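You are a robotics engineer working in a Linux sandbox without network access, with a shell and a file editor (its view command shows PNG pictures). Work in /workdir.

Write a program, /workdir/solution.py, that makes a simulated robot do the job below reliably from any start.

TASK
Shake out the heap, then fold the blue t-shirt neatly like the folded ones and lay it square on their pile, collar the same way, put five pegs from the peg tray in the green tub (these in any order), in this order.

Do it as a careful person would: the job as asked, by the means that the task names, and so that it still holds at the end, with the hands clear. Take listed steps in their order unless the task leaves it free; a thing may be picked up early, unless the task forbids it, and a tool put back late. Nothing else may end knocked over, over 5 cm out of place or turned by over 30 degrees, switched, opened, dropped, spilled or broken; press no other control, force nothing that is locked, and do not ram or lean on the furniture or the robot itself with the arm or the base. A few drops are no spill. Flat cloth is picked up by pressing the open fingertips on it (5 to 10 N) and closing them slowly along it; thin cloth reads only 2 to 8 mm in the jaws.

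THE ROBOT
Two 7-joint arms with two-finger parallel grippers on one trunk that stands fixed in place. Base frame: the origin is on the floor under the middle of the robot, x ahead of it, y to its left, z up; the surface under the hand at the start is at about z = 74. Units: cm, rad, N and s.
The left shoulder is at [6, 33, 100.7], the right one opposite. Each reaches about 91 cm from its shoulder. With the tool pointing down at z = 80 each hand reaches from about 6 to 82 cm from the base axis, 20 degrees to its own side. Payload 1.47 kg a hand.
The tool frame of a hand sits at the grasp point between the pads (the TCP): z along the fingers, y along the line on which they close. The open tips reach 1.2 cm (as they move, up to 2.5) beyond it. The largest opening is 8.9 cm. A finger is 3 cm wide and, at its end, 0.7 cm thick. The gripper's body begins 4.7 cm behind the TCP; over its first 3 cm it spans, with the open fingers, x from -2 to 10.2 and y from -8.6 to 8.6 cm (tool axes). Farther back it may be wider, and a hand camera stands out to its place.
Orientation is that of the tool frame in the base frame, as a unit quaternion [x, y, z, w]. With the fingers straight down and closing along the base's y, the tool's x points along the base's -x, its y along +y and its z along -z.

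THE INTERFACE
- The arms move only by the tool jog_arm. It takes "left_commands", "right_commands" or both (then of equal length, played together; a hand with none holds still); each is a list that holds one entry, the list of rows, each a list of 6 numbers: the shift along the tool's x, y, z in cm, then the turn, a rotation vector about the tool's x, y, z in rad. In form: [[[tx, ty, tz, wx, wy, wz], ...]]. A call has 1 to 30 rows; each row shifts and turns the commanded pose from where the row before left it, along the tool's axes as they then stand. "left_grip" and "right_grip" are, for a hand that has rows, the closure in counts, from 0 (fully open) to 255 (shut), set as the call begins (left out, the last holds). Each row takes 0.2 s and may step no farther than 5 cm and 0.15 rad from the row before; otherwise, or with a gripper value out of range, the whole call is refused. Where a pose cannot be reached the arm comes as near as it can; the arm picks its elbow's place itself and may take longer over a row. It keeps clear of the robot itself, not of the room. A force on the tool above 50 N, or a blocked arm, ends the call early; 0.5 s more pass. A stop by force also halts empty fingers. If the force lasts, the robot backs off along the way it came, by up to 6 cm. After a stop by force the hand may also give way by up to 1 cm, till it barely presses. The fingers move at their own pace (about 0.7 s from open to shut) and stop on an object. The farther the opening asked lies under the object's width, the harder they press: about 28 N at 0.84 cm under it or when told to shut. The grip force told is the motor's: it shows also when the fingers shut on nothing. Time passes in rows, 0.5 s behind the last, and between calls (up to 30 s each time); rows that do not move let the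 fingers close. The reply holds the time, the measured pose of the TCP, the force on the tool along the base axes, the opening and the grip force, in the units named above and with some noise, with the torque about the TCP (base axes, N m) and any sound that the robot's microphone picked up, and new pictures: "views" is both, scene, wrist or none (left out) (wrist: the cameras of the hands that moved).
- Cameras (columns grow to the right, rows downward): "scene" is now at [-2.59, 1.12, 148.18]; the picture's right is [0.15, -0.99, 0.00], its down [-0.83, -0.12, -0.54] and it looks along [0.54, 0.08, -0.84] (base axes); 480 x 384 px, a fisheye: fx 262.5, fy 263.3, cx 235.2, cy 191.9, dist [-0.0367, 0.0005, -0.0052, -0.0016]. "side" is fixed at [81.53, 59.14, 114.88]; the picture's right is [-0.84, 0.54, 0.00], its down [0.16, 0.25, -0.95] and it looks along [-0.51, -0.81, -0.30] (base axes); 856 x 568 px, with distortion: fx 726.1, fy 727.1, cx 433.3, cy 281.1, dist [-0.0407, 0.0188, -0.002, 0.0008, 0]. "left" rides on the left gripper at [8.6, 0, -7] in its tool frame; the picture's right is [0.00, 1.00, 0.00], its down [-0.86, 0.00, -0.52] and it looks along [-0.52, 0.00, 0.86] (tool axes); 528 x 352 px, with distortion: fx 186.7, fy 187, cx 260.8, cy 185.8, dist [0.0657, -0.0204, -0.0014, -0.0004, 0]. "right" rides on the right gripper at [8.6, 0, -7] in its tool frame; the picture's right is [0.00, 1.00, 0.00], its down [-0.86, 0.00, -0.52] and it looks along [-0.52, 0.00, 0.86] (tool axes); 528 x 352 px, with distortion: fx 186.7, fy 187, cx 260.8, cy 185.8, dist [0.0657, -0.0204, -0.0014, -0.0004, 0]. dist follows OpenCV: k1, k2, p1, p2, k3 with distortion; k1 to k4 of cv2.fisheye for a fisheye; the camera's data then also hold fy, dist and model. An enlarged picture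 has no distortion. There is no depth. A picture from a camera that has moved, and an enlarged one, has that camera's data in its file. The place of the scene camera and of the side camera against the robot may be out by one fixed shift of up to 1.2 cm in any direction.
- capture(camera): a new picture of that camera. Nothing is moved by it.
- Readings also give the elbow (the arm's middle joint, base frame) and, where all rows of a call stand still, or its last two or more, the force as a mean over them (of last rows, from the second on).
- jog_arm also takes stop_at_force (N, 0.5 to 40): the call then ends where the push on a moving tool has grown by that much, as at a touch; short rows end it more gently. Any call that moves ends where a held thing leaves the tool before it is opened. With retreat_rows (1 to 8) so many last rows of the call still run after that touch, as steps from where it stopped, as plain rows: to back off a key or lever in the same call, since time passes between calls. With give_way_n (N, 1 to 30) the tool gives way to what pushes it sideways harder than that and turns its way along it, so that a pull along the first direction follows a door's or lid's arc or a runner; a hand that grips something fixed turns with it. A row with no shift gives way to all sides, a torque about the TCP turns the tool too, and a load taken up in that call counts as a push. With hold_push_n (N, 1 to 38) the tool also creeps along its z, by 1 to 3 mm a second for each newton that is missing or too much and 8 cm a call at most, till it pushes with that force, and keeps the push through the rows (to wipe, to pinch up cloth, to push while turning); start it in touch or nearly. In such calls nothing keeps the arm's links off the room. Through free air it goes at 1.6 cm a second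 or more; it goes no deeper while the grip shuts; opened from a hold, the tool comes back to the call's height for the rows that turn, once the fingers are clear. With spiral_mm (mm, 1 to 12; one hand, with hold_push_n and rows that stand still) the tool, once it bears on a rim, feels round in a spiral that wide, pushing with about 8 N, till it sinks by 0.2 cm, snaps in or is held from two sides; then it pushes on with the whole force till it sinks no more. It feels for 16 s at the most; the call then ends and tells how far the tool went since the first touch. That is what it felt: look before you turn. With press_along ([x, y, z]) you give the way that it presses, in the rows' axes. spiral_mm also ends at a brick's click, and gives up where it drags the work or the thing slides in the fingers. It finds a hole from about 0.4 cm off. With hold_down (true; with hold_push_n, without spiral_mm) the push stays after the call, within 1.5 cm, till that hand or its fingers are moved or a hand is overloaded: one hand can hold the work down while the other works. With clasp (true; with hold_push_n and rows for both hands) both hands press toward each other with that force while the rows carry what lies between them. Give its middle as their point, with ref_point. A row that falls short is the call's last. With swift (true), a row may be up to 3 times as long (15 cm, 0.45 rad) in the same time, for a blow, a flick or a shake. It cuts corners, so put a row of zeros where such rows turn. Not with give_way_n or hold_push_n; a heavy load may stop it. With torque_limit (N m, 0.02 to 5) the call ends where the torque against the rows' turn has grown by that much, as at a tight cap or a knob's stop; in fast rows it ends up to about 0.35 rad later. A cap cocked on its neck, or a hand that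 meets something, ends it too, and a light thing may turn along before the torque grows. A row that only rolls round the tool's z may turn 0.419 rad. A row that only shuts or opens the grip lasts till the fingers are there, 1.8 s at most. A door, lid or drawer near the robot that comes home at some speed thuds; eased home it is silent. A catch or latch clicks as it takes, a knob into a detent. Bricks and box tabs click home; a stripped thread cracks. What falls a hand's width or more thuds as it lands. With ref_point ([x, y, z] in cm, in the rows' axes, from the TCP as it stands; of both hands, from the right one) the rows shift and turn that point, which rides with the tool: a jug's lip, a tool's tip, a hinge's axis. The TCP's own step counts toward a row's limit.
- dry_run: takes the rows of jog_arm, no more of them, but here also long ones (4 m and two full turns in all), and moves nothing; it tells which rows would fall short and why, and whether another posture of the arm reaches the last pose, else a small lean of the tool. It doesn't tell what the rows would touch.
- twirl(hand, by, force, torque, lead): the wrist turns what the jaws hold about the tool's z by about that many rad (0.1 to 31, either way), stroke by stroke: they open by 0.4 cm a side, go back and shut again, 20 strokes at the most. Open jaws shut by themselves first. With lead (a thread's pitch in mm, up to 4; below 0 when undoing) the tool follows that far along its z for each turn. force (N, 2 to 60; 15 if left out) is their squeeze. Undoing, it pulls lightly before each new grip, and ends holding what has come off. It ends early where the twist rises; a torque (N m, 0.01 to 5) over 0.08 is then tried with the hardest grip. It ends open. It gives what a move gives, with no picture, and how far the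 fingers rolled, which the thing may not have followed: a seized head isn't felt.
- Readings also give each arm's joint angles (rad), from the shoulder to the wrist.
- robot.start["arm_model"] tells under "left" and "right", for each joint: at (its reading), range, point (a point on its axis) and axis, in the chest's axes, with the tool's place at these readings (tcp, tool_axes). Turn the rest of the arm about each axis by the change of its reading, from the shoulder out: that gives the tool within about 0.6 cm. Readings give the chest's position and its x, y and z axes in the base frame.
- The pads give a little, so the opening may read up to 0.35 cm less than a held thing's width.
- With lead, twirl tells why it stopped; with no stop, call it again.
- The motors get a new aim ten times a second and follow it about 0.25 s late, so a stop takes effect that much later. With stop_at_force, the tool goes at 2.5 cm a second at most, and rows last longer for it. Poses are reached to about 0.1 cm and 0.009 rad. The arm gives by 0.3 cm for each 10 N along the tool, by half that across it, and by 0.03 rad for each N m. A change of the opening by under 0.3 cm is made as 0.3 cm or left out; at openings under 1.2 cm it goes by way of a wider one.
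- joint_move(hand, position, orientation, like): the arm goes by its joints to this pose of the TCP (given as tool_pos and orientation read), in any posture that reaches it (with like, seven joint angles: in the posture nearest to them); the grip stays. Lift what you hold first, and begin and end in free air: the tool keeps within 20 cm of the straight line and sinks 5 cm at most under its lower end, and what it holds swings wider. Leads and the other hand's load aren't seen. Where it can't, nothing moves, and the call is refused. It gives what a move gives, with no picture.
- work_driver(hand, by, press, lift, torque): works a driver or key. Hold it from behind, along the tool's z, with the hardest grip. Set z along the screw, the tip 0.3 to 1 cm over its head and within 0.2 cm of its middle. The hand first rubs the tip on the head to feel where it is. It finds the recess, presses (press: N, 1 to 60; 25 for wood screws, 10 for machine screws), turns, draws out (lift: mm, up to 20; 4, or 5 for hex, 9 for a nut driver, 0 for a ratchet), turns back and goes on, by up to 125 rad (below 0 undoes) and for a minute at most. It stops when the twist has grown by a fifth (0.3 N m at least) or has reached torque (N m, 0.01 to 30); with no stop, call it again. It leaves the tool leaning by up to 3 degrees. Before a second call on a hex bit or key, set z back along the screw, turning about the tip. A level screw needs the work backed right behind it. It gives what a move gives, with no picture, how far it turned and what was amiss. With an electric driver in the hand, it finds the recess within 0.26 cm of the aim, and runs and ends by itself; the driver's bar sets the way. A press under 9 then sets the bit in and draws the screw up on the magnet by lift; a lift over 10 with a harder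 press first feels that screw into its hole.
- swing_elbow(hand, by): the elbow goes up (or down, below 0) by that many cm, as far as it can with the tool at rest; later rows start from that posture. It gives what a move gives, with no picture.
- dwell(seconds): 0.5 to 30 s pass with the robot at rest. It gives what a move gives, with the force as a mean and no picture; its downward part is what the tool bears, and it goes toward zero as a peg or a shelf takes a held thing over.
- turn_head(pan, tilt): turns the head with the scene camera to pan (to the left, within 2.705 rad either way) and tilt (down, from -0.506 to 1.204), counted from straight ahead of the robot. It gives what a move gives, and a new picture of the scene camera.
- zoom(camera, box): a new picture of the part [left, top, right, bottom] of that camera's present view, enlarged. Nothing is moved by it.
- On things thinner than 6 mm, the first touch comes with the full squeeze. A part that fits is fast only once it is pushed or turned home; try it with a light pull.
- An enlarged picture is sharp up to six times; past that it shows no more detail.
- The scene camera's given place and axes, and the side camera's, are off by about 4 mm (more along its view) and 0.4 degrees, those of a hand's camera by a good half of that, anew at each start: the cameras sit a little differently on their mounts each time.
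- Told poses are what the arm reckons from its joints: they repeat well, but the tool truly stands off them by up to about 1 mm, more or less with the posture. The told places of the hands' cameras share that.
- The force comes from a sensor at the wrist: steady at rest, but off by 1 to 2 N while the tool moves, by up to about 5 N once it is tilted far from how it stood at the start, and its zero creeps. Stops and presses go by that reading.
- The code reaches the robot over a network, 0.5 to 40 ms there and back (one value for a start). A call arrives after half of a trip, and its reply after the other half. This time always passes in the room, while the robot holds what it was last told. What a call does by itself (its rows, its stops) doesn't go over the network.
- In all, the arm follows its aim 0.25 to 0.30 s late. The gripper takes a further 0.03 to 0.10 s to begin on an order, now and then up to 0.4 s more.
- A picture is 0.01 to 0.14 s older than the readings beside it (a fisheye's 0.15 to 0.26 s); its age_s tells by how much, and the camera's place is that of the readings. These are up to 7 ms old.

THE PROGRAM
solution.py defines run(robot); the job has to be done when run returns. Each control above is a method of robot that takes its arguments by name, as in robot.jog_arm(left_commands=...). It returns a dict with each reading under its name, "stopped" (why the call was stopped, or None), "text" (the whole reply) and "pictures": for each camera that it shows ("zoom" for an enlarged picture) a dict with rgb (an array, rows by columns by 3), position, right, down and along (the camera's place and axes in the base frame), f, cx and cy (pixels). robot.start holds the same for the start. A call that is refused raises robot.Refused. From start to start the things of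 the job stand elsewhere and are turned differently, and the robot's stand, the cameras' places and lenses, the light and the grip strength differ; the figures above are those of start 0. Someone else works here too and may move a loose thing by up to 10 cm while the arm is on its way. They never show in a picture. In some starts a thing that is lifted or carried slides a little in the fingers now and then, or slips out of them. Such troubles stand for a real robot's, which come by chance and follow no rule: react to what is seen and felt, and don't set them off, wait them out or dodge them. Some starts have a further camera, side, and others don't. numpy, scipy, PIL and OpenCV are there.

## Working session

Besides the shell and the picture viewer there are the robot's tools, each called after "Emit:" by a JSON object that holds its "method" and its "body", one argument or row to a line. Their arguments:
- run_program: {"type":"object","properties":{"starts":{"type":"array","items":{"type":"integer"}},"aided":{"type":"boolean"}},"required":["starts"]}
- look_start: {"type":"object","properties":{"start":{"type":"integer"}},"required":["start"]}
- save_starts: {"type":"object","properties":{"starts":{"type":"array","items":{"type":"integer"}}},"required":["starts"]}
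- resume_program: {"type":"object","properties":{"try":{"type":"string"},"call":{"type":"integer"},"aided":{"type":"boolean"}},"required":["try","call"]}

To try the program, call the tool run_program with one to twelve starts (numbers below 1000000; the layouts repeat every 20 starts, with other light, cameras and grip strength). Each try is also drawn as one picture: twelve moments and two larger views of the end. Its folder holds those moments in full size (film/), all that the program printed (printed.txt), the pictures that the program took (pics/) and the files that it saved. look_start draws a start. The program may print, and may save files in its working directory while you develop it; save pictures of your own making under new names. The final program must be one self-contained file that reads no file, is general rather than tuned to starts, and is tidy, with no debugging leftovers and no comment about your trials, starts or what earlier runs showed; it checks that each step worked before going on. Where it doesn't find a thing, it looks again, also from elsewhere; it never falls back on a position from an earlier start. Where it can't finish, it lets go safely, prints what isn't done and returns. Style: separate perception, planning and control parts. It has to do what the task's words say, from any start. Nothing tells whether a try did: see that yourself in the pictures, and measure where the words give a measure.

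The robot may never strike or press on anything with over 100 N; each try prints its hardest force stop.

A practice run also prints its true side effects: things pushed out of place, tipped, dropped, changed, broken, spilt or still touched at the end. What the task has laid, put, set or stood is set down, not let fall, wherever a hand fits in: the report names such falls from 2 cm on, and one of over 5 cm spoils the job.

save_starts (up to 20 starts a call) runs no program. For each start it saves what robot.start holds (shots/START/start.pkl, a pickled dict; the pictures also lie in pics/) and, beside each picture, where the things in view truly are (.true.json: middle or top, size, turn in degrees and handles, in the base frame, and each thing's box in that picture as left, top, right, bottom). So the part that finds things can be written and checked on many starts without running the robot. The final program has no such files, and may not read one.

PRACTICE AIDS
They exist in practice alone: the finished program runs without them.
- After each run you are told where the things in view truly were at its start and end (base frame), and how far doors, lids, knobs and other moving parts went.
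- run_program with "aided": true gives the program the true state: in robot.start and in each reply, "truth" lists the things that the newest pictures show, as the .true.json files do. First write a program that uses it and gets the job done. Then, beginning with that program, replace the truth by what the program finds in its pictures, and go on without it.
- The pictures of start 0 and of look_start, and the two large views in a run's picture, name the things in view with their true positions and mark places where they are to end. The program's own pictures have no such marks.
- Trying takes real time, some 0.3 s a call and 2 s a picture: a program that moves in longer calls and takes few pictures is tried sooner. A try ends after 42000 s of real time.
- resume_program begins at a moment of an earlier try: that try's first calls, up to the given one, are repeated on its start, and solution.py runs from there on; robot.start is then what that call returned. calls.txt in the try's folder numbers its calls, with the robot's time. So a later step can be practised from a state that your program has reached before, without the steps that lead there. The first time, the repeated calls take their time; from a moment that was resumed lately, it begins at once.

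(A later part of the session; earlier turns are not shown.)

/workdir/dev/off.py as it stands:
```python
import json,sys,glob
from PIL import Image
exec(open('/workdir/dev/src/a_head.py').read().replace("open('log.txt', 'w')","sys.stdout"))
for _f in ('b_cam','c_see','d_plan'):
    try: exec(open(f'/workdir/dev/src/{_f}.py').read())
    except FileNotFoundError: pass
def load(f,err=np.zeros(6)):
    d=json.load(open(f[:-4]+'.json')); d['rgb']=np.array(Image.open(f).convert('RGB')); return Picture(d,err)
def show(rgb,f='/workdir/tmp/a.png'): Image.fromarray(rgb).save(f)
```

```bash
cd /workdir && for k in 14 15 16 17 18 19; do echo "=== $k"; grep -E "^\[|next|body|FACING|overshoot|folded|STACK|TROUBLE|STOPPED|REFUSED|SHORT|MISS|NO COLLAR|THIN|Traceback|DEV" runs/029_start$k/log.txt | grep -vE "shut L|peg L|in tub" | sed -E 's/ L \[.*//' | cut -c1-220; done
```

```text
=== 14
[29 47.6s 530] hang
   SHORT [['left', array([ 72.5,  27.1, 117.4,   0. ,   0. ,   0. ]), array([ 59. ,  19.2, 130. ]), [0.2, 0.46, 0.17, 0.39, -0.12, 1.94, 0.28]]] ['left hand out of reach, approached as far as the arm can: row 14 (row 14:
   SHORT [['left', array([82. , 30.6, 94. ,  0. ,  0. ,  0. ]), array([ 59. ,  19.4, 129.7]), [0.2, 0.48, 0.17, 0.37, -0.11, 1.96, 0.28]]] ['left hand out of reach, approached as far as the arm can: row 1 (row 1: the arm
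[38 67.8s 963] trailed
[45 85.0s 1227] hang
   SHORT [['left', array([ 72.5,  27.1, 117.4,   0. ,   0. ,   0. ]), array([ 59. ,  19.3, 129.8]), [0.18, 0.51, 0.3, 0.31, -0.23, 1.99, 0.3]]] ['left hand out of reach, approached as far as the arm can: row 14 (row 14: 
   SHORT [['left', array([82. , 30.6, 94. ,  0. ,  0. ,  0. ]), array([ 58.7,  19.3, 130.2]), [0.16, 0.48, 0.31, 0.36, -0.21, 1.97, 0.3]]] ['left hand out of reach, approached as far as the arm can: row 1 (row 1: the arm
   SHORT [['left', array([82. , 30.6, 94. ,  0. ,  0. ,  0. ]), array([ 58.6,  19.4, 130.1]), [0.19, 0.52, 0.3, 0.28, -0.23, 2.01, 0.29]]] ['left hand out of reach, approached as far as the arm can: row 1 (row 1: the arm
   SHORT [['left', array([82. , 30.6, 94. ,  0. ,  0. ,  0. ]), array([ 58.5,  19.5, 130.1]), [0.16, 0.47, 0.31, 0.38, -0.21, 1.97, 0.3]]] ['left hand out of reach, approached as far as the arm can: row 1 (row 1: the arm
TROUBLE a place was out of reach
[53 94.7s 1370] trouble
   MISS ['left']
   SHORT [['left', array([ 48.6,  21.6, 128. ,   0. ,   0. ,   0. ]), array([74.7, 18.4, 85.6]), [0.15, 1.19, 0.14, 0.43, -0.05, 1.56, -1.32]]] ['left hand out of reach, approached as far as the arm can: row 4 (row 4: th
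   SHORT [['left', array([ 48.1,  21.6, 132. ,   0. ,   0. ,   0. ]), array([75.2, 18.3, 86.2]), [0.17, 1.17, 0.05, 0.44, 0.04, 1.54, -1.35]]] ['left hand out of reach, approached as far as the arm can: row 2 (row 2: the
   SHORT [['left', array([ 47.3,  21.6, 140. ,   0. ,   0. ,   0. ]), array([75.1, 18.5, 87.5]), [0.17, 1.16, 0.02, 0.43, 0.06, 1.57, -1.35]]] ['left hand out of reach, approached as far as the arm can: row 1 (row 1: the
   SHORT [['left', array([ 47.3,  21.6, 140. ,   0. ,   0. ,   0. ]), array([74.8, 18.6, 88.9]), [0.17, 1.18, 0.04, 0.35, 0.05, 1.62, -1.35]]] ['left hand out of reach, approached as far as the arm can: row 1 (row 1: the
TROUBLE a place was out of reach
[78 135.9s 2029] trouble
   SHORT [['left', array([49. , 17.6, 94. , -1.1,  0. ,  0. ]), array([74.6, 18.7, 90.3]), [0.16, 1.09, 0.04, 0.47, 0.04, 1.58, -1.35]]] ['left hand out of reach, approached as far as the arm can: row 1 (row 1: the arm i
   SHORT [['left', array([49. , 17.6, 94. , -1.1,  0. ,  0. ]), array([74.5, 18.8, 91.6]), [0.16, 1.12, 0.05, 0.39, 0.03, 1.63, -1.35]]] ['left hand out of reach, approached as far as the arm can: row 1 (row 1: the arm i
   SHORT [['left', array([49. , 17.6, 94. , -1.1,  0. ,  0. ]), array([74.3, 18.9, 92.9]), [0.15, 1.08, 0.07, 0.43, 0.01, 1.63, -1.34]]] ['left hand out of reach, approached as far as the arm can: row 1 (row 1: the arm i
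[99 173.8s 2703] hang
   SHORT [['left', array([ 72.5,  27.1, 117.4,   0. ,   0. ,   0. ]), array([ 59.1,  19.3, 129.9]), [0.19, 0.46, 0.19, 0.41, -0.12, 1.94, 0.28]]] ['left hand out of reach, approached as far as the arm can: row 14 (row 14
[106 190.3s 2964] trailed
[113 205.3s 3187] hang
   SHORT [['left', array([ 72.5,  27.1, 117.4,   0. ,   0. ,   0. ]), array([ 59.1,  19.2, 129.9]), [0.19, 0.47, 0.2, 0.38, -0.13, 1.95, 0.28]]] ['left hand out of reach, approached as far as the arm can: row 14 (row 14:
[116 215.8s 3359] trailed
[136 252.8s 4073] two-hand hang
[138 261.8s 4255] laid
   next lowest
[157 292.6s 4915] two-hand hang
[159 301.0s 5083] laid
   next lowest
[176 330.7s 5648] two-hand hang
[178 339.6s 5779] laid
   next lowest
[197 377.0s 6272] two-hand hang
[199 387.2s 6407] laid
   next lowest
[210 413.8s 6655] hang
   SHORT [['left', array([ 72.5,  27.1, 117.4,   0. ,   0. ,   0. ]), array([ 59. ,  19. , 130.3]), [0.19, 0.44, 0.17, 0.43, -0.1, 1.92, 0.28]]] ['left hand out of reach, approached as far as the arm can: row 14 (row 14:
   SHORT [['left', array([82. , 30.6, 94. ,  0. ,  0. ,  0. ]), array([ 58.9,  19.2, 130.2]), [0.2, 0.43, 0.14, 0.44, -0.08, 1.92, 0.27]]] ['left hand out of reach, approached as far as the arm can: row 1 (row 1: the arm
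   SHORT [['left', array([82. , 30.6, 94. ,  0. ,  0. ,  0. ]), array([ 58.8,  19.2, 130.2]), [0.2, 0.43, 0.14, 0.44, -0.08, 1.92, 0.27]]] ['left hand out of reach, approached as far as the arm can: row 1 (row 1: the arm
   SHORT [['left', array([82. , 30.6, 94. ,  0. ,  0. ,  0. ]), array([ 58.9,  19.4, 129.8]), [0.2, 0.45, 0.15, 0.42, -0.09, 1.94, 0.28]]] ['left hand out of reach, approached as far as the arm can: row 1 (row 1: the arm
TROUBLE a place was out of reach
[218 423.4s 6733] trouble
DEV pegs anyway a place was out of reach
[287 517.4s 6918] end
=== 15
[31 44.8s 499] hang
   SHORT [['left', array([ 72.3,  25.9, 117.4,   0. ,   0. ,   0. ]), array([ 59. ,  18.4, 129.7]), [0.16, 0.45, 0.3, 0.44, -0.19, 1.92, 0.32]]] ['left hand out of reach, approached as far as the arm can: row 14 (row 14:
[38 61.3s 895] trailed
[45 77.8s 1162] hang
   SHORT [['left', array([ 72.3,  25.9, 117.4,   0. ,   0. ,   0. ]), array([ 59.1,  18.6, 129.8]), [0.15, 0.45, 0.3, 0.44, -0.19, 1.92, 0.32]]] ['left hand out of reach, approached as far as the arm can: row 14 (row 14:
[48 88.3s 1343] trailed
[67 117.9s 1934] two-hand hang
[69 126.4s 2109] laid
   next lowest
[86 154.2s 2750] two-hand hang
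[88 162.6s 2924] laid
   next HEM
[103 193.8s 3323] hem hang
[106 203.7s 3480] hem lay
[113 217.1s 3685] hem hang
[116 226.2s 3826] hem lay
   body <[25.1 11.1] 7.5 > width 45.54 shoulders [27.85, 29.59]
[123 239.3s 4022] two-hand hang
[125 247.5s 4140] laid
   next lowest
[146 282.9s 4753] two-hand hang
[148 292.7s 4911] laid
   next lowest
[165 320.5s 5417] two-hand hang
[167 328.7s 5561] laid
   next HEM
[182 361.5s 5900] hem hang
[185 370.1s 5997] hem lay
[192 381.8s 6110] hem hang
[195 390.6s 6211] hem lay
TROUBLE DEV front end took too long
[196 390.6s 6212] trouble
DEV pegs anyway DEV front end took too long
[265 483.0s 6425] end
=== 16
[29 43.0s 549] hang
[35 57.8s 904] trailed
[43 75.6s 1203] hang
[45 83.7s 1345] trailed
[63 117.8s 2054] two-hand hang
[65 126.0s 2237] laid
   next lowest
[82 151.5s 2768] two-hand hang
[84 160.9s 2958] laid
   next lowest
[106 197.3s 4035] two-hand hang
[108 206.7s 4193] laid
   next lowest
[128 238.6s 4746] two-hand hang
[130 247.7s 4894] laid
   next lowest
[141 275.4s 5227] hang
[143 283.3s 5338] trailed
[160 311.3s 5758] two-hand hang
[162 320.1s 5872] laid
   next HEM
[178 353.2s 6172] hem hang
[181 362.4s 6290] hem lay
[190 377.6s 6477] hem hang
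[193 387.0s 6565] hem lay
TROUBLE DEV front end took too long
[194 387.0s 6566] trouble
DEV pegs anyway DEV front end took too long
[263 481.3s 6753] end
=== 17
[29 42.5s 558] hang
[35 58.1s 904] trailed
[43 75.4s 1191] hang
[45 83.6s 1339] trailed
[60 112.3s 1954] two-hand hang
[62 120.9s 2128] laid
   next lowest
[81 157.0s 2851] two-hand hang
[83 166.2s 3035] laid
   next lowest
[100 199.8s 3708] two-hand hang
[102 207.8s 3870] laid
   next HEM
[117 235.8s 4220] hem hang
[120 244.9s 4368] hem lay
   body <[19.5  9.7] 11.0 > width 48.04 shoulders [27.91, 28.32]
[127 257.4s 4557] hem hang
[130 267.0s 4700] hem lay
   body <[21.9 11.9] 7.8 > width 48.14 shoulders [27.63, 29.69]
   FACING 0.0069 truth front False
   overshoot {'left': 4.23, 'right': 3.89} further {'left': -10.5, 'right': -10.5} tension 0.59
   overshoot {'left': 0.44, 'right': 0.53} further {'left': -3.31, 'right': -3.88} tension 0.4
   overshoot {'left': 0.02, 'right': 0.1} further {'left': -2.56, 'right': -2.98} tension 0.27
[145 287.9s 4946] crossed
   folded <[21.3 12.3] 7.8 > length 36.66 [36.88, 36.61, 36.58, 36.83, 36.77] left [13.6, 23.15, 28.16, 27.23, 25.08, 24.19, 24.47] right [15.98, 24.62, 30.06, 28.34, 26.11, 24.38, 24.79]
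   overshoot {'left': 1.26, 'right': 1.2} further {'left': -2, 'right': -2} tension 2.98
   SHORT [['left', array([34.1, 12.5, 77.7,  1.1,  0.7,  0. ]), array([34.5, 10.4, 77.7]), [-1.37, 1.11, 1.49, 2.93, -2.26, 0.78, 3.06]], ['right', array([56.1, 10.8, 77.2,  0.1,  0. ,  0. ]), array([56.2,  9.8, 77.1]), 
   SHORT [['left', array([34.1, 12.5, 77.7,  1.1,  0.7,  0. ]), array([34.5, 10.3, 77.7]), [-1.37, 1.11, 1.49, 2.93, -2.26, 0.78, 3.06]], ['right', array([56.1, 10.8, 77.2,  0.1,  0. ,  0. ]), array([56.2, 10.3, 77.6]), 
   SHORT [['left', array([34.1, 12.5, 77.7,  1.1,  0.7,  0. ]), array([34.5, 10.3, 77.7]), [-1.37, 1.11, 1.49, 2.93, -2.26, 0.78, 3.06]], ['right', array([56.1, 10.8, 77.2,  0.1,  0. ,  0. ]), array([56.2, 10.7, 77.7]), 
   SHORT [['left', array([34.1, 12.5, 77.7,  1.1,  0.7,  0. ]), array([34.5, 10.3, 77.7]), [-1.37, 1.11, 1.49, 2.93, -2.26, 0.78, 3.06]], ['right', array([56.1, 10.8, 77.2,  0.1,  0. ,  0. ]), array([56.2, 10.7, 77.7]), 
TROUBLE a place was out of reach
[162 311.8s 5295] trouble
DEV pegs anyway a place was out of reach
[231 403.8s 5579] end
=== 18
[29 43.8s 516] hang
[35 57.8s 866] trailed
[42 73.2s 1124] hang
[44 81.9s 1270] trailed
[60 114.5s 1919] two-hand hang
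[62 122.4s 2067] laid
   next HEM
[81 156.3s 2626] hem hang
[84 164.8s 2784] hem lay
[95 182.9s 3088] hem hang
[98 191.2s 3235] hem lay
   body <[27.5  9.2] 2.1 > width 64.84 shoulders [20.85, 27.01]
[106 204.5s 3472] two-hand hang
[108 212.4s 3615] laid
   next lowest
[125 242.4s 4198] two-hand hang
[127 251.1s 4376] laid
   next HEM
[141 282.9s 4738] hem hang
[144 292.7s 4876] hem lay
   body <[21.6  7.5] 2.2 > width 47.26 shoulders [28.73, 28.18]
[151 304.5s 5033] hem hang
[154 312.7s 5150] hem lay
   body <[23.2 10. ] -2.0 > width 47.4 shoulders [28.77, 30.87]
   FACING 0.0077 truth front False
   overshoot {'left': 3.42, 'right': 3.46} further {'left': -10.5, 'right': -10.5} tension 0.21
   overshoot {'left': 1.03, 'right': 1.02} further {'left': -4.69, 'right': -4.62} tension 0.52
   overshoot {'left': -0.07, 'right': 0.01} further {'left': -2.95, 'right': -2.89} tension 0.72
[169 330.8s 5341] crossed
   folded <[23. 10.] -2.0 > length 36.36 [36.35, 36.37, 36.28, 36.44, 36.46] left [13.53, 24.9, 27.76, 28.5, 29.33, 25.23, 23.7] right [15.95, 25.71, 30.74, 28.12, 25.28, 24.31, 24.37]
   overshoot {'left': 0.8, 'right': 0.66} further {'left': -2, 'right': -2} tension 1.72
   overshoot {'left': 0.27, 'right': 0.03} further {'left': -0.64, 'right': -0.88} tension 1.92
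[186 367.0s 5744] side right
   folded <[23.  9.] -2.0 > length 36.83 [36.91, 36.91, 36.83, 37.45, nan] left [13.01, 23.86, 27.78, 28.49, 29.34, 25.78, 23.41] right [13.2, 13.47, 13.54, 13.86, 13.73, 13.55, 13.13]
   overshoot {'right': 0.26, 'left': -0.01} further {'left': -2, 'right': -2} tension 4.46
[201 395.0s 6011] side left
   folded <[23.   7.3] -2.0 > length 37.21 [nan, 37.01, 37.21, 21.8, nan] left [14.45, 16.75, 16.76, 16.55, 16.86, 16.7, 16.28] right [10.7, 10.94, 10.99, 11.13, 10.96, 10.79, 10.19]
   folded <[23.   7.3] -1.7 > length 37.09 [nan, 37.09, 37.06, 26.68, nan] left [14.48, 16.68, 16.65, 16.48, 16.68, 16.47, 16.06] right [10.74, 11.02, 11.05, 11.26, 11.11, 10.97, 10.39]
[214 415.9s 6188] drawn aside
[220 425.0s 6197] rim
   folded <[25.5 16.5] -1.7 > length 34.83 [nan, nan, 35.17, 34.61, 35.58] left [3.03, 3.45, 3.37, 3.24, 3.19, 2.88, 2.35] right [23.62, 24.24, 24.41, 24.51, 24.37, 24.22, 23.58]
TROUBLE the shirt is not folded to its width
[227 435.1s 6210] trouble
[233 442.9s 6217] rim
DEV pegs anyway the shirt is not folded to its width
[306 533.1s 6322] end
=== 19
[29 40.8s 473] hang
[35 55.7s 843] trailed
[42 72.1s 1121] hang
[44 80.5s 1265] trailed
[62 115.0s 1981] two-hand hang
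[64 124.4s 2190] laid
   next lowest
[82 158.8s 2905] two-hand hang
[84 166.9s 3055] laid
   next HEM
[99 201.2s 3501] hem hang
[102 209.3s 3636] hem lay
   body <[25.1  6.2] 3.4 > width 47.3 shoulders [30.17, 28.57]
   FACING 0.0068 truth front False
   overshoot {'left': 4.48, 'right': 4.12} further {'left': -10.5, 'right': -10.5} tension 1.4
   overshoot {'left': 0.49, 'right': 0.36} further {'left': -2.89, 'right': -3.49} tension 1.61
   overshoot {'left': -0.04, 'right': 0.07} further {'left': -2.06, 'right': -2.87} tension 1.89
[117 228.5s 3883] crossed
   folded <[24.8  6.2] 3.4 > length 36.74 [36.82, 36.59, 36.74, 36.87, 36.4] left [11.75, 23.56, 30.1, 30.47, 28.89, 24.8, 24.61] right [15.35, 22.77, 28.79, 27.59, 25.34, 23.85, 24.21]
   overshoot {'left': 0.97, 'right': 0.93} further {'left': -2, 'right': -2} tension 5.46
   overshoot {'left': 0.06, 'right': -0.13} further {'left': -0.36, 'right': -0.42} tension 6.89
[134 259.3s 4234] side right
   folded <[24.3  6.6] 3.4 > length 37.27 [37.68, 37.5, 37.27, 36.81, nan] left [10.4, 22.25, 26.75, 29.58, 28.51, 26.14, 23.1] right [13.41, 14.59, 15.27, 15.38, 15.23, 15.23, 14.95]
   overshoot {'right': 1.33, 'left': 0.87} further {'left': -2, 'right': -2} tension 2.73
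   overshoot {'right': 0.38, 'left': -0.09} further {'left': -0.52, 'right': 0.26} tension 3.61
[151 287.8s 4611] side left
   folded <[24.7  6.7] 3.4 > length 37.29 [nan, 38.26, 37.29, 37.49, nan] left [12.51, 15.05, 14.55, 14.8, 15.01, 14.44, 14.14] right [13.0, 14.03, 14.67, 14.55, 14.22, 14.02, 13.62]
   folded <[24.7  6.8] 3.5 > length 37.39 [nan, 38.34, 37.32, 37.55, nan] left [12.02, 14.83, 14.32, 14.58, 14.73, 14.21, 13.66] right [13.18, 14.32, 14.9, 14.78, 14.52, 14.33, 13.9]
[164 313.0s 4941] drawn aside
[170 320.7s 4949] rim
   folded <[25.2  3. ] 3.4 > length 37.17 [nan, 38.84, 37.17, 36.8, nan] left [13.55, 16.69, 16.11, 16.2, 16.15, 15.55, 14.81] right [10.14, 13.68, 14.13, 13.95, 13.71, 13.45, 13.08]
[183 347.4s 5180] packet hang
[185 354.2s 5296] above
[187 356.8s 5342] touch
[189 361.6s 5450] laid
[199 372.0s 5506] stacked
{'name': 'blue t-shirt', 'centre': [40.7, 41.8, 79.9], 'corners': [[26.4, 54.6, 81.0], [25.8, 29.5, 80.4], [59.9, 32.6, 79.7], [55.0, 56.3, 79.8]], 'top_z': 83.1, 'own_corners': [[54.4, 47.6, 78.7], [51.1, 41.5, 78.6], [
   STACK far,left,near,right [-0.   0.5  4.2  0.4] <[42.6 42.9] 0.0 [38.8 28.5]>
[204 378.1s 5549] rim
[269 466.4s 5720] end
```

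View /workdir/runs/029_start19/film.png

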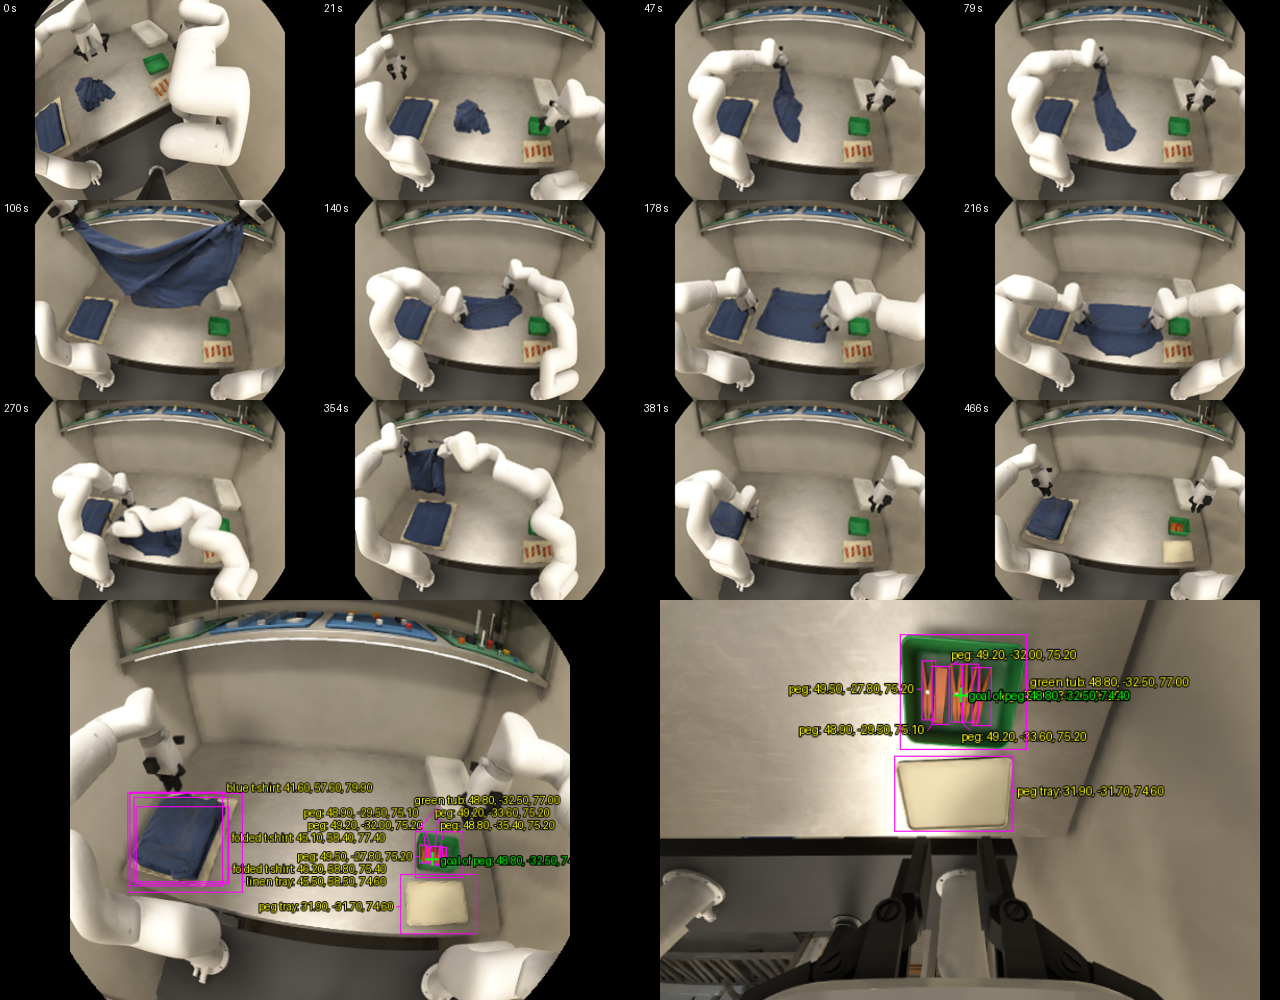

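```bash
cd /workdir; cat runs/029_start19/log.txt | sed -n '/hem hang/,$p' | cut -c1-330 | head -120; ls runs/029_start19/pics | tr '\n' ' '; cat dev/runs.py
```

```text
[99 201.2s 3501] hem hang L [ 42.9  30.2 145.1] 0.35 [-0.6  0.2 -1.2] R [ 45.1 -14.2 145.1] 0.45 [ 0.   0.2 -0.9] j1j3 [-0.   0.1] [0.2 0.3]
      hem [[42.9, 28.5, 145.1], [45.0, -14.9, 144.8]] slv [[44.5, -16.9, 90.9], [41.8, 33.6, 94.4]] neck [43.5, 6.9, 81.3] open 0.09 top 147.3
[102 209.3s 3636] hem lay L [79.2 32.1 87.8] 0.35 [-0.1 -1.   0.4] R [ 81.5 -12.2  88. ] 0.45 [0.4 0.9 0.4] j1j3 [-0.   0.1] [0.2 0.2]
      hem [[80.1, 30.6, 88.0], [81.0, -12.8, 87.9]] slv [[37.8, -19.7, 75.9], [38.1, 34.6, 75.7]] neck [26.4, 5.3, 74.2] open 0.75 top 90.5
   collar match 0.64 [25.1  6.2]
   body <[25.1  6.2] 3.4 > width 47.3 shoulders [30.17, 28.57]
   FACING 0.0068 truth front False
   beyond [3.8 3.9 4.  4.2 4.2 4.1 4.3 4.4 4.3 4.4 4.5 4.6 4.7 4.6 4.6 4.5 4.5 4.4 4.3]
   overshoot {'left': 4.48, 'right': 4.12} further {'left': -10.5, 'right': -10.5} tension 1.4
   beyond [0.3 0.4 0.3 0.3 0.3 0.4 0.4 0.4 0.5 0.6 0.5 0.5 0.5 0.5 0.4 0.6 0.5 0.5 0.4]
   overshoot {'left': 0.49, 'right': 0.36} further {'left': -2.89, 'right': -3.49} tension 1.61
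   beyond [-0.1  0.2  0.2  0.2  0.1  0.1 -0.   0.  -0.   0.  -0.  -0.1 -0.1 -0.2 -0.1 -0.2 -0.1  0.   0.2]
   overshoot {'left': -0.04, 'right': 0.07} further {'left': -2.06, 'right': -2.87} tension 1.89
[117 228.5s 3883] crossed L [ 42.  48. 102.] 2.37 [ 0.1 -0.2  0. ] R [ 42.1 -32.  102.1] 2.32 [ 0.  -0.2  0.6] j1j3 [-0.2 -0.2] [0. 0.]
      hem [[30.1, 28.3, 74.2], [35.6, -15.5, 75.1]] slv [[37.7, -20.0, 75.5], [37.6, 34.9, 75.5]] neck [26.3, 5.3, 74.2] open 0.48 top 77.4
   collar match 0.64 [24.8  6.2]
   folded <[24.8  6.2] 3.4 > length 36.74 [36.82, 36.59, 36.74, 36.87, 36.4] left [11.75, 23.56, 30.1, 30.47, 28.89, 24.8, 24.61] right [15.35, 22.77, 28.79, 27.59, 25.34, 23.85, 24.21]
   pinch [['left', array([ 38., -17.]), -57.02, 0.65, 0.09], ['right', array([ 60.3, -15.1]), 3.38, 0.0, 0.07]]
[123 240.1s 4011] shut L [ 38.2 -17.5  75.3] 0.32 [0.7 2.3 6.7] R [ 59.9 -14.9  74.4] 0.35 [-0.5  1.4  7.4] j1j3 [0.6 0.3] [0.2 0.2]
      hem [[30.1, 28.2, 74.2], [35.9, -15.1, 75.2]] slv [[37.9, -19.5, 75.7], [37.9, 34.4, 75.7]] neck [26.3, 4.8, 74.2] open 0.48 top 77.4
   beyond [0.1 0.7 1.2 1.3 1.2 1.1 1.2 1.1 0.9 0.8 0.9 1.  1.  0.8]
   overshoot {'left': 0.97, 'right': 0.93} further {'left': -2, 'right': -2} tension 5.46
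   beyond [-0.6 -0.2  0.2  0.3  0.3  0.3  0.2  0.  -0.1 -0.1 -0.1 -0.2 -0.1 -0.3]
   overshoot {'left': 0.06, 'right': -0.13} further {'left': -0.36, 'right': -0.42} tension 6.89
[134 259.3s 4234] side right L [ 42.  48. 102.] 2.32 [ 0.3 -0.1 -0.2] R [ 42. -32. 102.] 2.37 [0.5 0.4 0.1] j1j3 [-0.2 -0.2] [0. 0.]
      hem [[30.1, 28.2, 74.2], [33.8, 0.3, 79.4]] slv [[38.4, 2.1, 77.4], [37.9, 34.4, 75.7]] neck [25.9, 5.5, 74.2] open 0.4 top 80.4
   collar match 0.65 [24.3  6.6]
   folded <[24.3  6.6] 3.4 > length 37.27 [37.68, 37.5, 37.27, 36.81, nan] left [10.4, 22.25, 26.75, 29.58, 28.51, 26.14, 23.1] right [13.41, 14.59, 15.27, 15.38, 15.23, 15.23, 14.95]
   pinch [['right', array([38.5, 35.8]), 57.38, 0.65, -0.18], ['left', array([58.3, 30.9]), 3.38, 0.0, -0.07]]
[140 270.5s 4342] shut L [58.  30.5 74.3] 0.32 [-0.5 -1.6  8.2] R [38.9 36.6 75. ] 0.4 [-0.8 -2.3  6.7] j1j3 [-0.  0.] [0.9 0.3]
      hem [[30.0, 28.8, 74.2], [34.4, 1.1, 79.4]] slv [[38.9, 2.9, 77.2], [37.8, 35.3, 75.7]] neck [26.2, 5.9, 74.2] open 0.39 top 80.3
   beyond [0.4 0.7 0.9 0.8 0.9 1.  1.3 1.5 1.5 1.5 1.6 1.5 1.6 1.5 0.5]
   overshoot {'right': 1.33, 'left': 0.87} further {'left': -2, 'right': -2} tension 2.73
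   beyond [-0.6 -0.4 -0.1  0.   0.2  0.3  0.4  0.3  0.4  0.3  0.3  0.5  0.9  0.8  0.2]
   overshoot {'right': 0.38, 'left': -0.09} further {'left': -0.52, 'right': 0.26} tension 3.61
[151 287.8s 4611] side left L [ 42.   48.1 102.1] 2.4 [ 0.1 -0.3  0.2] R [ 42.  -31.9 101.9] 2.37 [0.3 0.4 0.3] j1j3 [-0.2 -0.2] [0. 0.]
      hem [[32.2, 15.1, 75.9], [33.2, 0.8, 78.6]] slv [[38.9, 2.9, 77.2], [38.8, 7.1, 76.4]] neck [26.2, 5.9, 74.2] open 0.29 top 80.3
   collar match 0.63 [24.7  6.7]
   folded <[24.7  6.7] 3.4 > length 37.29 [nan, 38.26, 37.29, 37.49, nan] left [12.51, 15.05, 14.55, 14.8, 15.01, 14.44, 14.14] right [13.0, 14.03, 14.67, 14.55, 14.22, 14.02, 13.62]
   collar match 0.64 [24.7  6.8]
   folded <[24.7  6.8] 3.5 > length 37.39 [nan, 38.34, 37.32, 37.55, nan] left [12.02, 14.83, 14.32, 14.58, 14.73, 14.21, 13.66] right [13.18, 14.32, 14.9, 14.78, 14.52, 14.33, 13.9]
   pinch [['left', array([33.5, -5.9]), -46.19, 0.65, 0.2], ['right', array([58.8, -4.2]), 3.43, 0.0, 0.07]]
[158 303.5s 4850] shut L [33.8 -6.1 75.7] 0.45 [0.9 1.7 7.5] R [58.6 -3.9 74.7] 0.77 [-0.7  1.1  7.5] j1j3 [-1.1  2.2] [0.3 0.2]
      hem [[32.3, 14.4, 75.8], [32.2, -0.2, 78.6]] slv [[38.5, 1.8, 77.4], [38.8, 6.3, 76.3]] neck [26.3, 5.2, 74.2] open 0.29 top 80.5
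[164 313.0s 4941] drawn aside L [ 42.   47.9 102.1] 3.12 [ 0.4 -0.3  0. ] R [ 42. -32. 102.] 3.12 [0.4 0.5 0.1] j1j3 [-0.2 -0.2] [-0.  0.]
      hem [[33.0, 13.2, 75.8], [32.5, -0.7, 78.4]] slv [[38.8, 0.0, 77.1], [39.3, 5.0, 76.2]] neck [26.6, 4.2, 74.2] open 0.3 top 80.4
   pile <[45.3 58.5] 1.8 [34.7 27.5]> tray <[45.3 58.6] 1.2 [36.7 33.9]>
[170 320.7s 4949] rim L [45.7 41.7 74.5] 0.51 [-0.1 -0.9 -0.6] R [ 42. -32. 102.] 3.12 [ 0.3  0.3 -0.1] j1j3 [-0.1 -0. ] [-0.  0.]
      hem [[33.0, 13.2, 75.8], [32.5, -0.7, 78.4]] slv [[38.8, 0.0, 77.1], [39.3, 5.0, 76.2]] neck [26.6, 4.2, 74.2] open 0.3 top 80.4
   pile <[44.4 42.9] 2.3 [34.8 27.6]> tray <[44.4 43. ] 1.7 [36.8 33.8]>
   collar match 0.64 [25.2  3. ]
   folded <[25.2  3. ] 3.4 > length 37.17 [nan, 38.84, 37.17, 36.8, nan] left [13.55, 16.69, 16.11, 16.2, 16.15, 15.55, 14.81] right [10.14, 13.68, 14.13, 13.95, 13.71, 13.45, 13.08]
   pinch [['left', array([61.9, 17.7]), 92.62, 0.0, 0.07], ['right', array([61.2, -5.6]), 92.62, 0.0, 0.07]]
[182 342.8s 5081] shut L [62.  17.6 74.7] 0.51 [ 0.9 -0.3  7.3] R [61.4 -5.3 74.7] 0.61 [0.2 1.8 7.3] j1j3 [0.2 0.1] [0.3 0.2]
      hem [[35.7, 13.4, 75.8], [35.3, -0.5, 78.4]] slv [[41.7, 0.1, 77.1], [42.3, 5.1, 76.1]] neck [29.4, 4.4, 74.2] open 0.29 top 80.4
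[183 347.4s 5180] packet hang L [ 47.6  16.8 119. ] 0.45 [ 0.5 -0.1 -1.1] R [ 48.8  -6.1 118.8] 0.61 [ 0.4  0.4 -0.9] j1j3 [0.3 0.1] [0.3 0.4]
      hem [[45.9, 9.6, 89.9], [45.5, 0.6, 90.7]] slv [[43.3, 1.1, 97.1], [44.1, 5.8, 97.0]] neck [47.7, 3.0, 84.8] open 0.08 top 121.2
[185 354.2s 5296] above L [ 61.8  55.  118.4] 0.45 [-1.3  1.1 -2.1] R [ 62.6  32.1 118.5] 0.51 [ 0.3 -0.7 -1.2] j1j3 [-0.2 -0.2] [0.7 0.3]
      hem [[61.1, 51.4, 88.2], [59.3, 41.8, 91.5]] slv [[56.3, 35.4, 97.2], [58.5, 47.2, 94.7]] neck [63.9, 42.3, 83.9] open 0.08 top 121.6
[187 356.8s 5342] touch L [ 54.3  54.6 109. ] 0.45 [ 0.1  0.  -0.4] R [ 55.2  31.8 108.8] 0.51 [-0.1 -0.4 -1.6] j1j3 [-0.2 -0.2] [0.7 0.3]
      hem [[54.8, 47.3, 79.3], [53.0, 42.3, 81.5]] slv [[50.1, 35.7, 87.1], [52.0, 44.2, 86.3]] neck [63.3, 42.3, 77.9] open 0.1 top 111.8
[189 361.6s 5450] laid L [28.1 53.6 80.3] 0.45 [0.5 0.  1.9] R [27.2 30.8 80.5] 0.51 [1.3 0.8 1.9] j1j3 [-0.4 -0.4] [1.  0.3]
      hem [[54.4, 47.6, 78.8], [51.0, 41.5, 78.6]] slv [[43.5, 34.0, 78.5], [44.4, 45.1, 79.2]] neck [59.4, 40.3, 78.6] open 0.26 top 83.0
[199 372.0s 5506] stacked L [ 51.4  43.2 110.2] 8.03 [ 0.3 -0.3  0. ] R [ 42.1 -31.9 102. ] 3.23 [ 0.3  0.  -0.2] j1j3 [-0.1 -0.1] [0. 0.]
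      hem [[54.4, 47.6, 78.7], [51.1, 41.5, 78.6]] slv [[43.5, 34.0, 78.5], [44.4, 45.1, 79.2]] neck [59.5, 40.3, 78.6] open 0.27 top 83.1
{'name': 'blue t-shirt', 'centre': [40.7, 41.8, 79.9], 'corners': [[26.4, 54.6, 81.0], [25.8, 29.5, 80.4], [59.9, 32.6, 79.7], [55.0, 56.3, 79.8]], 'top_z': 83.1, 'own_corners': [[54.4, 47.6, 78.7], [51.1, 41.5, 78.6], [43.5, 34.0, 78.5], [44.4, 45.1, 79.2]], 'lies_open': 0.27, 'neck': [59.5, 40.3, 78.6]} [{'name': 'folded t-shi
   STACK far,left,near,right [-0.   0.5  4.2  0.4] <[42.6 42.9] 0.0 [38.8 28.5]>
[204 378.1s 5549] rim L [44.9 26.1 74.6] 0.48 [-0.4 -2.7 -1. ] R [ 42.1 -31.9 102. ] 3.23 [0.3 0.1 0.1] j1j3 [0.1 0.1] [0. 0.]
      hem [[54.4, 47.8, 78.7], [51.0, 41.7, 78.6]] slv [[43.5, 34.1, 78.5], [44.4, 45.2, 79.2]] neck [59.5, 40.5, 78.6] open 0.27 top 83.1
[213 392.1s 5637] peg L [ 42.1  48.  102.1] 2.48 [0.2 0.  0. ] R [ 30.6 -23.4  75.2] 1.57 [-0.5  0.3  3.2] j1j3 [-0.2 -0.2] [0.2 0.2]
      hem [[55.3, 63.4, 78.7], [51.9, 57.3, 78.6]] slv [[44.4, 49.8, 78.5], [45.3, 60.9, 79.2]] neck [60.4, 56.2, 78.6] open 0.27 top 83.1
[218 400.0s 5647] in tub L [ 42.1  48.  102.1] 2.48 [ 0.4 -0.1 -0.4] R [ 48.8 -35.   75.1] 1.57 [0.4 0.2 0.7] j1j3 [-0.2 -0.2] [-0. -0.]
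      hem [[55.3, 63.4, 78.7], [51.9, 57.3, 78.6]] slv [[44.4, 49.8, 78.5], [45.3, 60.9, 79.2]] neck [60.4, 56.2, 78.6] open 0.27 top 83.1
[225 407.9s 5654] peg L [ 42.1  48.  102.1] 2.48 [ 0.4  0.3 -0.1] R [ 31.6 -27.5  74.8] 1.57 [0.1 0.5 0.2] j1j3 [-0.2 -0.2] [0.1 0.1]
      hem [[55.3, 63.4, 78.7], [51.9, 57.3, 78.6]] slv [[44.4, 49.8, 78.5], [45.3, 60.9, 79.2]] neck [60.4, 56.2, 78.6] open 0.27 top 83.1
[230 415.6s 5663] in tub L [ 42.1  48.  102.1] 2.48 [ 0.5 -0.2 -0.1] R [ 49.  -29.8  74.8] 1.52 [0.2 0.5 0. ] j1j3 [-0.2 -0.2] [0. 0.]
      hem [[55.3, 63.4, 78.7], [51.9, 57.3, 78.6]] slv [[44.4, 49.8, 78.5], [45.3, 60.9, 79.2]] neck [60.4, 56.2, 78.6] open 0.27 top 83.1
[237 423.9s 5671] peg L [ 42.1  48.  102.1] 2.48 [ 0.5  0.3 -0.1] R [ 32.5 -31.4  74.9] 1.57 [0.  0.6 0.2] j1j3 [-0.2 -0.2] [0. 0.]
      hem [[55.3, 63.4, 78.7], [51.9, 57.3, 78.6]] slv [[44.4, 49.8, 78.5], [45.3, 60.9, 79.2]] neck [60.4, 56.2, 78.6] open 0.27 top 83.1
[242 431.7s 5681] in tub L [ 42.1  48.  102.1] 2.48 [0.3 0.4 0. ] R [ 49.  -32.3  75.3] 1.57 [0.2 0.3 1. ] j1j3 [-0.2 -0.2] [0. 0.]
      hem [[55.3, 63.4, 78.7], [51.9, 57.3, 78.6]] slv [[44.4, 49.8, 78.5], [45.3, 60.9, 79.2]] neck [60.4, 56.2, 78.6] open 0.27 top 83.1
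[249 440.0s 5688] peg L [ 42.1  48.  102.1] 2.48 [ 0.4  0.  -0.2] R [ 31.2 -35.5  74.8] 1.57 [ 0.1  0.4 -0.1] j1j3 [-0.2 -0.2] [-0.1 -0. ]
      hem [[55.3, 63.4, 78.7], [51.9, 57.3, 78.6]] slv [[44.4, 49.8, 78.5], [45.3, 60.9, 79.2]] neck [60.4, 56.2, 78.6] open 0.27 top 83.1
[254 447.6s 5698] in tub L [ 42.1  48.  102.1] 2.48 [ 0.6 -0.1  0. ] R [ 48.9 -33.6  76.3] 1.57 [0.1 0.2 0.5] j1j3 [-0.2 -0.2] [-0.1  0. ]
      hem [[55.3, 63.4, 78.7], [51.9, 57.3, 78.6]] slv [[44.4, 49.8, 78.5], [45.3, 60.9, 79.2]] neck [60.4, 56.2, 78.6] open 0.27 top 83.1
[261 455.5s 5706] peg L [ 42.1  48.  102.1] 2.48 [ 0.3 -0.1  0. ] R [ 32.1 -39.5  74.8] 1.57 [0.2 0.5 0.1] j1j3 [-0.2 -0.2] [-0.1 -0.1]
      hem [[55.3, 63.4, 78.7], [51.9, 57.3, 78.6]] slv [[44.4, 49.8, 78.5], [45.3, 60.9, 79.2]] neck [60.4, 56.2, 78.6] open 0.27 top 83.1
[266 462.1s 5715] in tub L [ 42.1  48.  102.1] 2.48 [ 0.6 -0.3 -0.2] R [ 48.9 -31.   76.3] 1.57 [0.2 0.4 1.1] j1j3 [-0.2 -0.2] [-0.   0.1]
      hem [[55.3, 63.4, 78.7], [51.9, 57.3, 78.6]] slv [[44.4, 49.8, 78.5], [45.3, 60.9, 79.2]] neck [60.4, 56.2, 78.6] open 0.27 top 83.1
[269 466.4s 5720] end L [ 42.1  48.  102.1] 2.48 [ 0.4 -0.1 -0.2] R [ 42. -32. 102.] 2.72 [0.1 0.5 0.1] j1j3 [-0.2 -0.2] [-0.  0.]
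      hem [[55.3, 63.4, 78.7], [51.9, 57.3, 78.6]] slv [[44.4, 49.8, 78.5], [45.3, 60.9, 79.2]] neck [60.4, 56.2, 78.6] open 0.27 top 83.1
000_left.json 000_left.png 000_right.json 000_right.png 000_scene.json 000_scene.png 000_side.json 000_side.png 004_scene.json 004_scene.png 005_zoom.json 005_zoom.png 013_left.json 013_left.png 014_zoom.json 014_zoom.png 015_zoom.json 015_zoom.png 018_right.json 018_right.png 019_zoom.json 019_zoom.png 021_right.json 021_right.png 023_zoom.json 023_zoom.png 025_zoom.json 025_zoom.png 026_zoom.json 026_zoom.png 044_zoom.json 044_zoom.png 057_zoom.json 057_zoom.png 083_zoom.json 083_zoom.png 108_zoom.json 108_zoom.png 126_scene.json 126_scene.png 129_zoom.json 129_zoom.png 130_zoom.json 130_zoom.png 134_zoom.json 134_zoom.png 136_zoom.json 136_zoom.png 138_zoom.json 138_zoom.png 146_zoom.json 146_zoom.png 155_zoom.json 155_zoom.png 157_zoom.json 157_zoom.png 165_zoom.json 165_zoom.png 174_zoom.json 174_zoom.png 176_zoom.json 176_zoom.png 184_zoom.json 184_zoom.png 185_zoom.json 185_zoom.png 199_left.json 199_left.png 209_left.json 209_left.png 211_zoom.json 211_zoom.png 222_scene.json 222_scene.png 224_scene.json 224_scene.png 226_scene.json 226_scene.png 234_left.json 234_left.png 235_zoom.json 235_zoom.png 236_side.json 236_side.png 247_right.json 247_right.png 253_right.json 253_right.png 260_right.json 260_right.png 266_right.json 266_right.png 272_right.json 272_right.png 279_right.json 279_right.png 285_right.json 285_right.png 291_right.json 291_right.png 298_right.json 298_right.png 304_right.json 304_right.png # exec after off.py: parse a run folder
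import re,ast
def nums(s): return [float(x) for x in re.findall(r'-?\d+\.?\d*(?:e-?\d+)?',s)]
def parse(d):
    L=open(d+'/log.txt').read().split('\n'); notes=[]; room=None; err=np.zeros(6)
    for i,l in enumerate(L):
        m=re.match(r'\[(\d+) ([\d.]+)s \d+\] (.*?) L (\[.*?\]) ([\d.]+) (\[.*?\]) R (\[.*?\]) ([\d.]+)',l)
        if m:
            n=dict(call=int(m[1]),tag=m[3],left=vec(*nums(m[4])),right=vec(*nums(m[7])),lo=float(m[5]),ro=float(m[8]),truth=None)
            if L[i+1].startswith('      hem'): n['truth']=np.array(nums(L[i+1].split('open')[0])).reshape(5,3)
            notes.append(n)
        if l.startswith('survey'):
            b=[Box(v[:2],np.radians(v[2]),v[3:]) for v in map(nums,re.findall(r'<(.*?)>',l)[:4])]; e=nums(l)[:2]
            room=Room(e[0],b[0],e[1],b[1],b[2],b[3])
        if l.startswith('   anchors'):
            v=nums(l)[-6:]; err=np.r_[v[:3],np.radians(v[3:])]
    calls=[l.split() for l in open(d+'/calls.txt')]; zc=[int(c[0]) for c in calls if len(c)>3 and c[3]=='zoom']
    zs=sorted(glob.glob(d+'/pics/*zoom.png')); zc=zc[len(zc)-len(zs):]; out=[]
    for c,f in zip(zc,zs):
        prev=[n for n in notes if n['call']<=c]
        out.append(dict(call=c,file=f,note=prev[-1] if prev else None,err=err,room=room,start=int(d.split('start')[-1])))
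    return out,notes
def topview(z,box=(18,98,-38,52),cell=0.27,marks=True,h=74.6):
    P=Plan(load(z['file'],z['err']),h,box,cell); im=np.ascontiguousarray((255*(P.rgb[::-1,::-1]/255.)**0.62).astype(np.uint8))
    px=lambda p:(int((box[3]-p[1])/cell),int((box[1]-p[0])/cell)); z['px']=px
    n=z['note']
    if marks and n and n['truth'] is not None and z['call']-n['call']<3:
        for p,c in zip(n['truth'],[(255,0,0),(255,120,0),(0,255,0),(0,255,255),(255,0,255)]): cv2.circle(im,px(p),3,c,-1)
    cv2.putText(im,f"s{z['start']} c{z['call']} {n['tag'] if n else ''}",(3,im.shape[0]-5),0,0.45,(255,255,0),1)
    return im
def sheet(ims,cols):
    ims=list(ims)
    while len(ims)%cols: ims.append(ims[0]*0)
    show(np.vstack([np.hstack(ims[i:i+cols]) for i in range(0,len(ims),cols)]))
```

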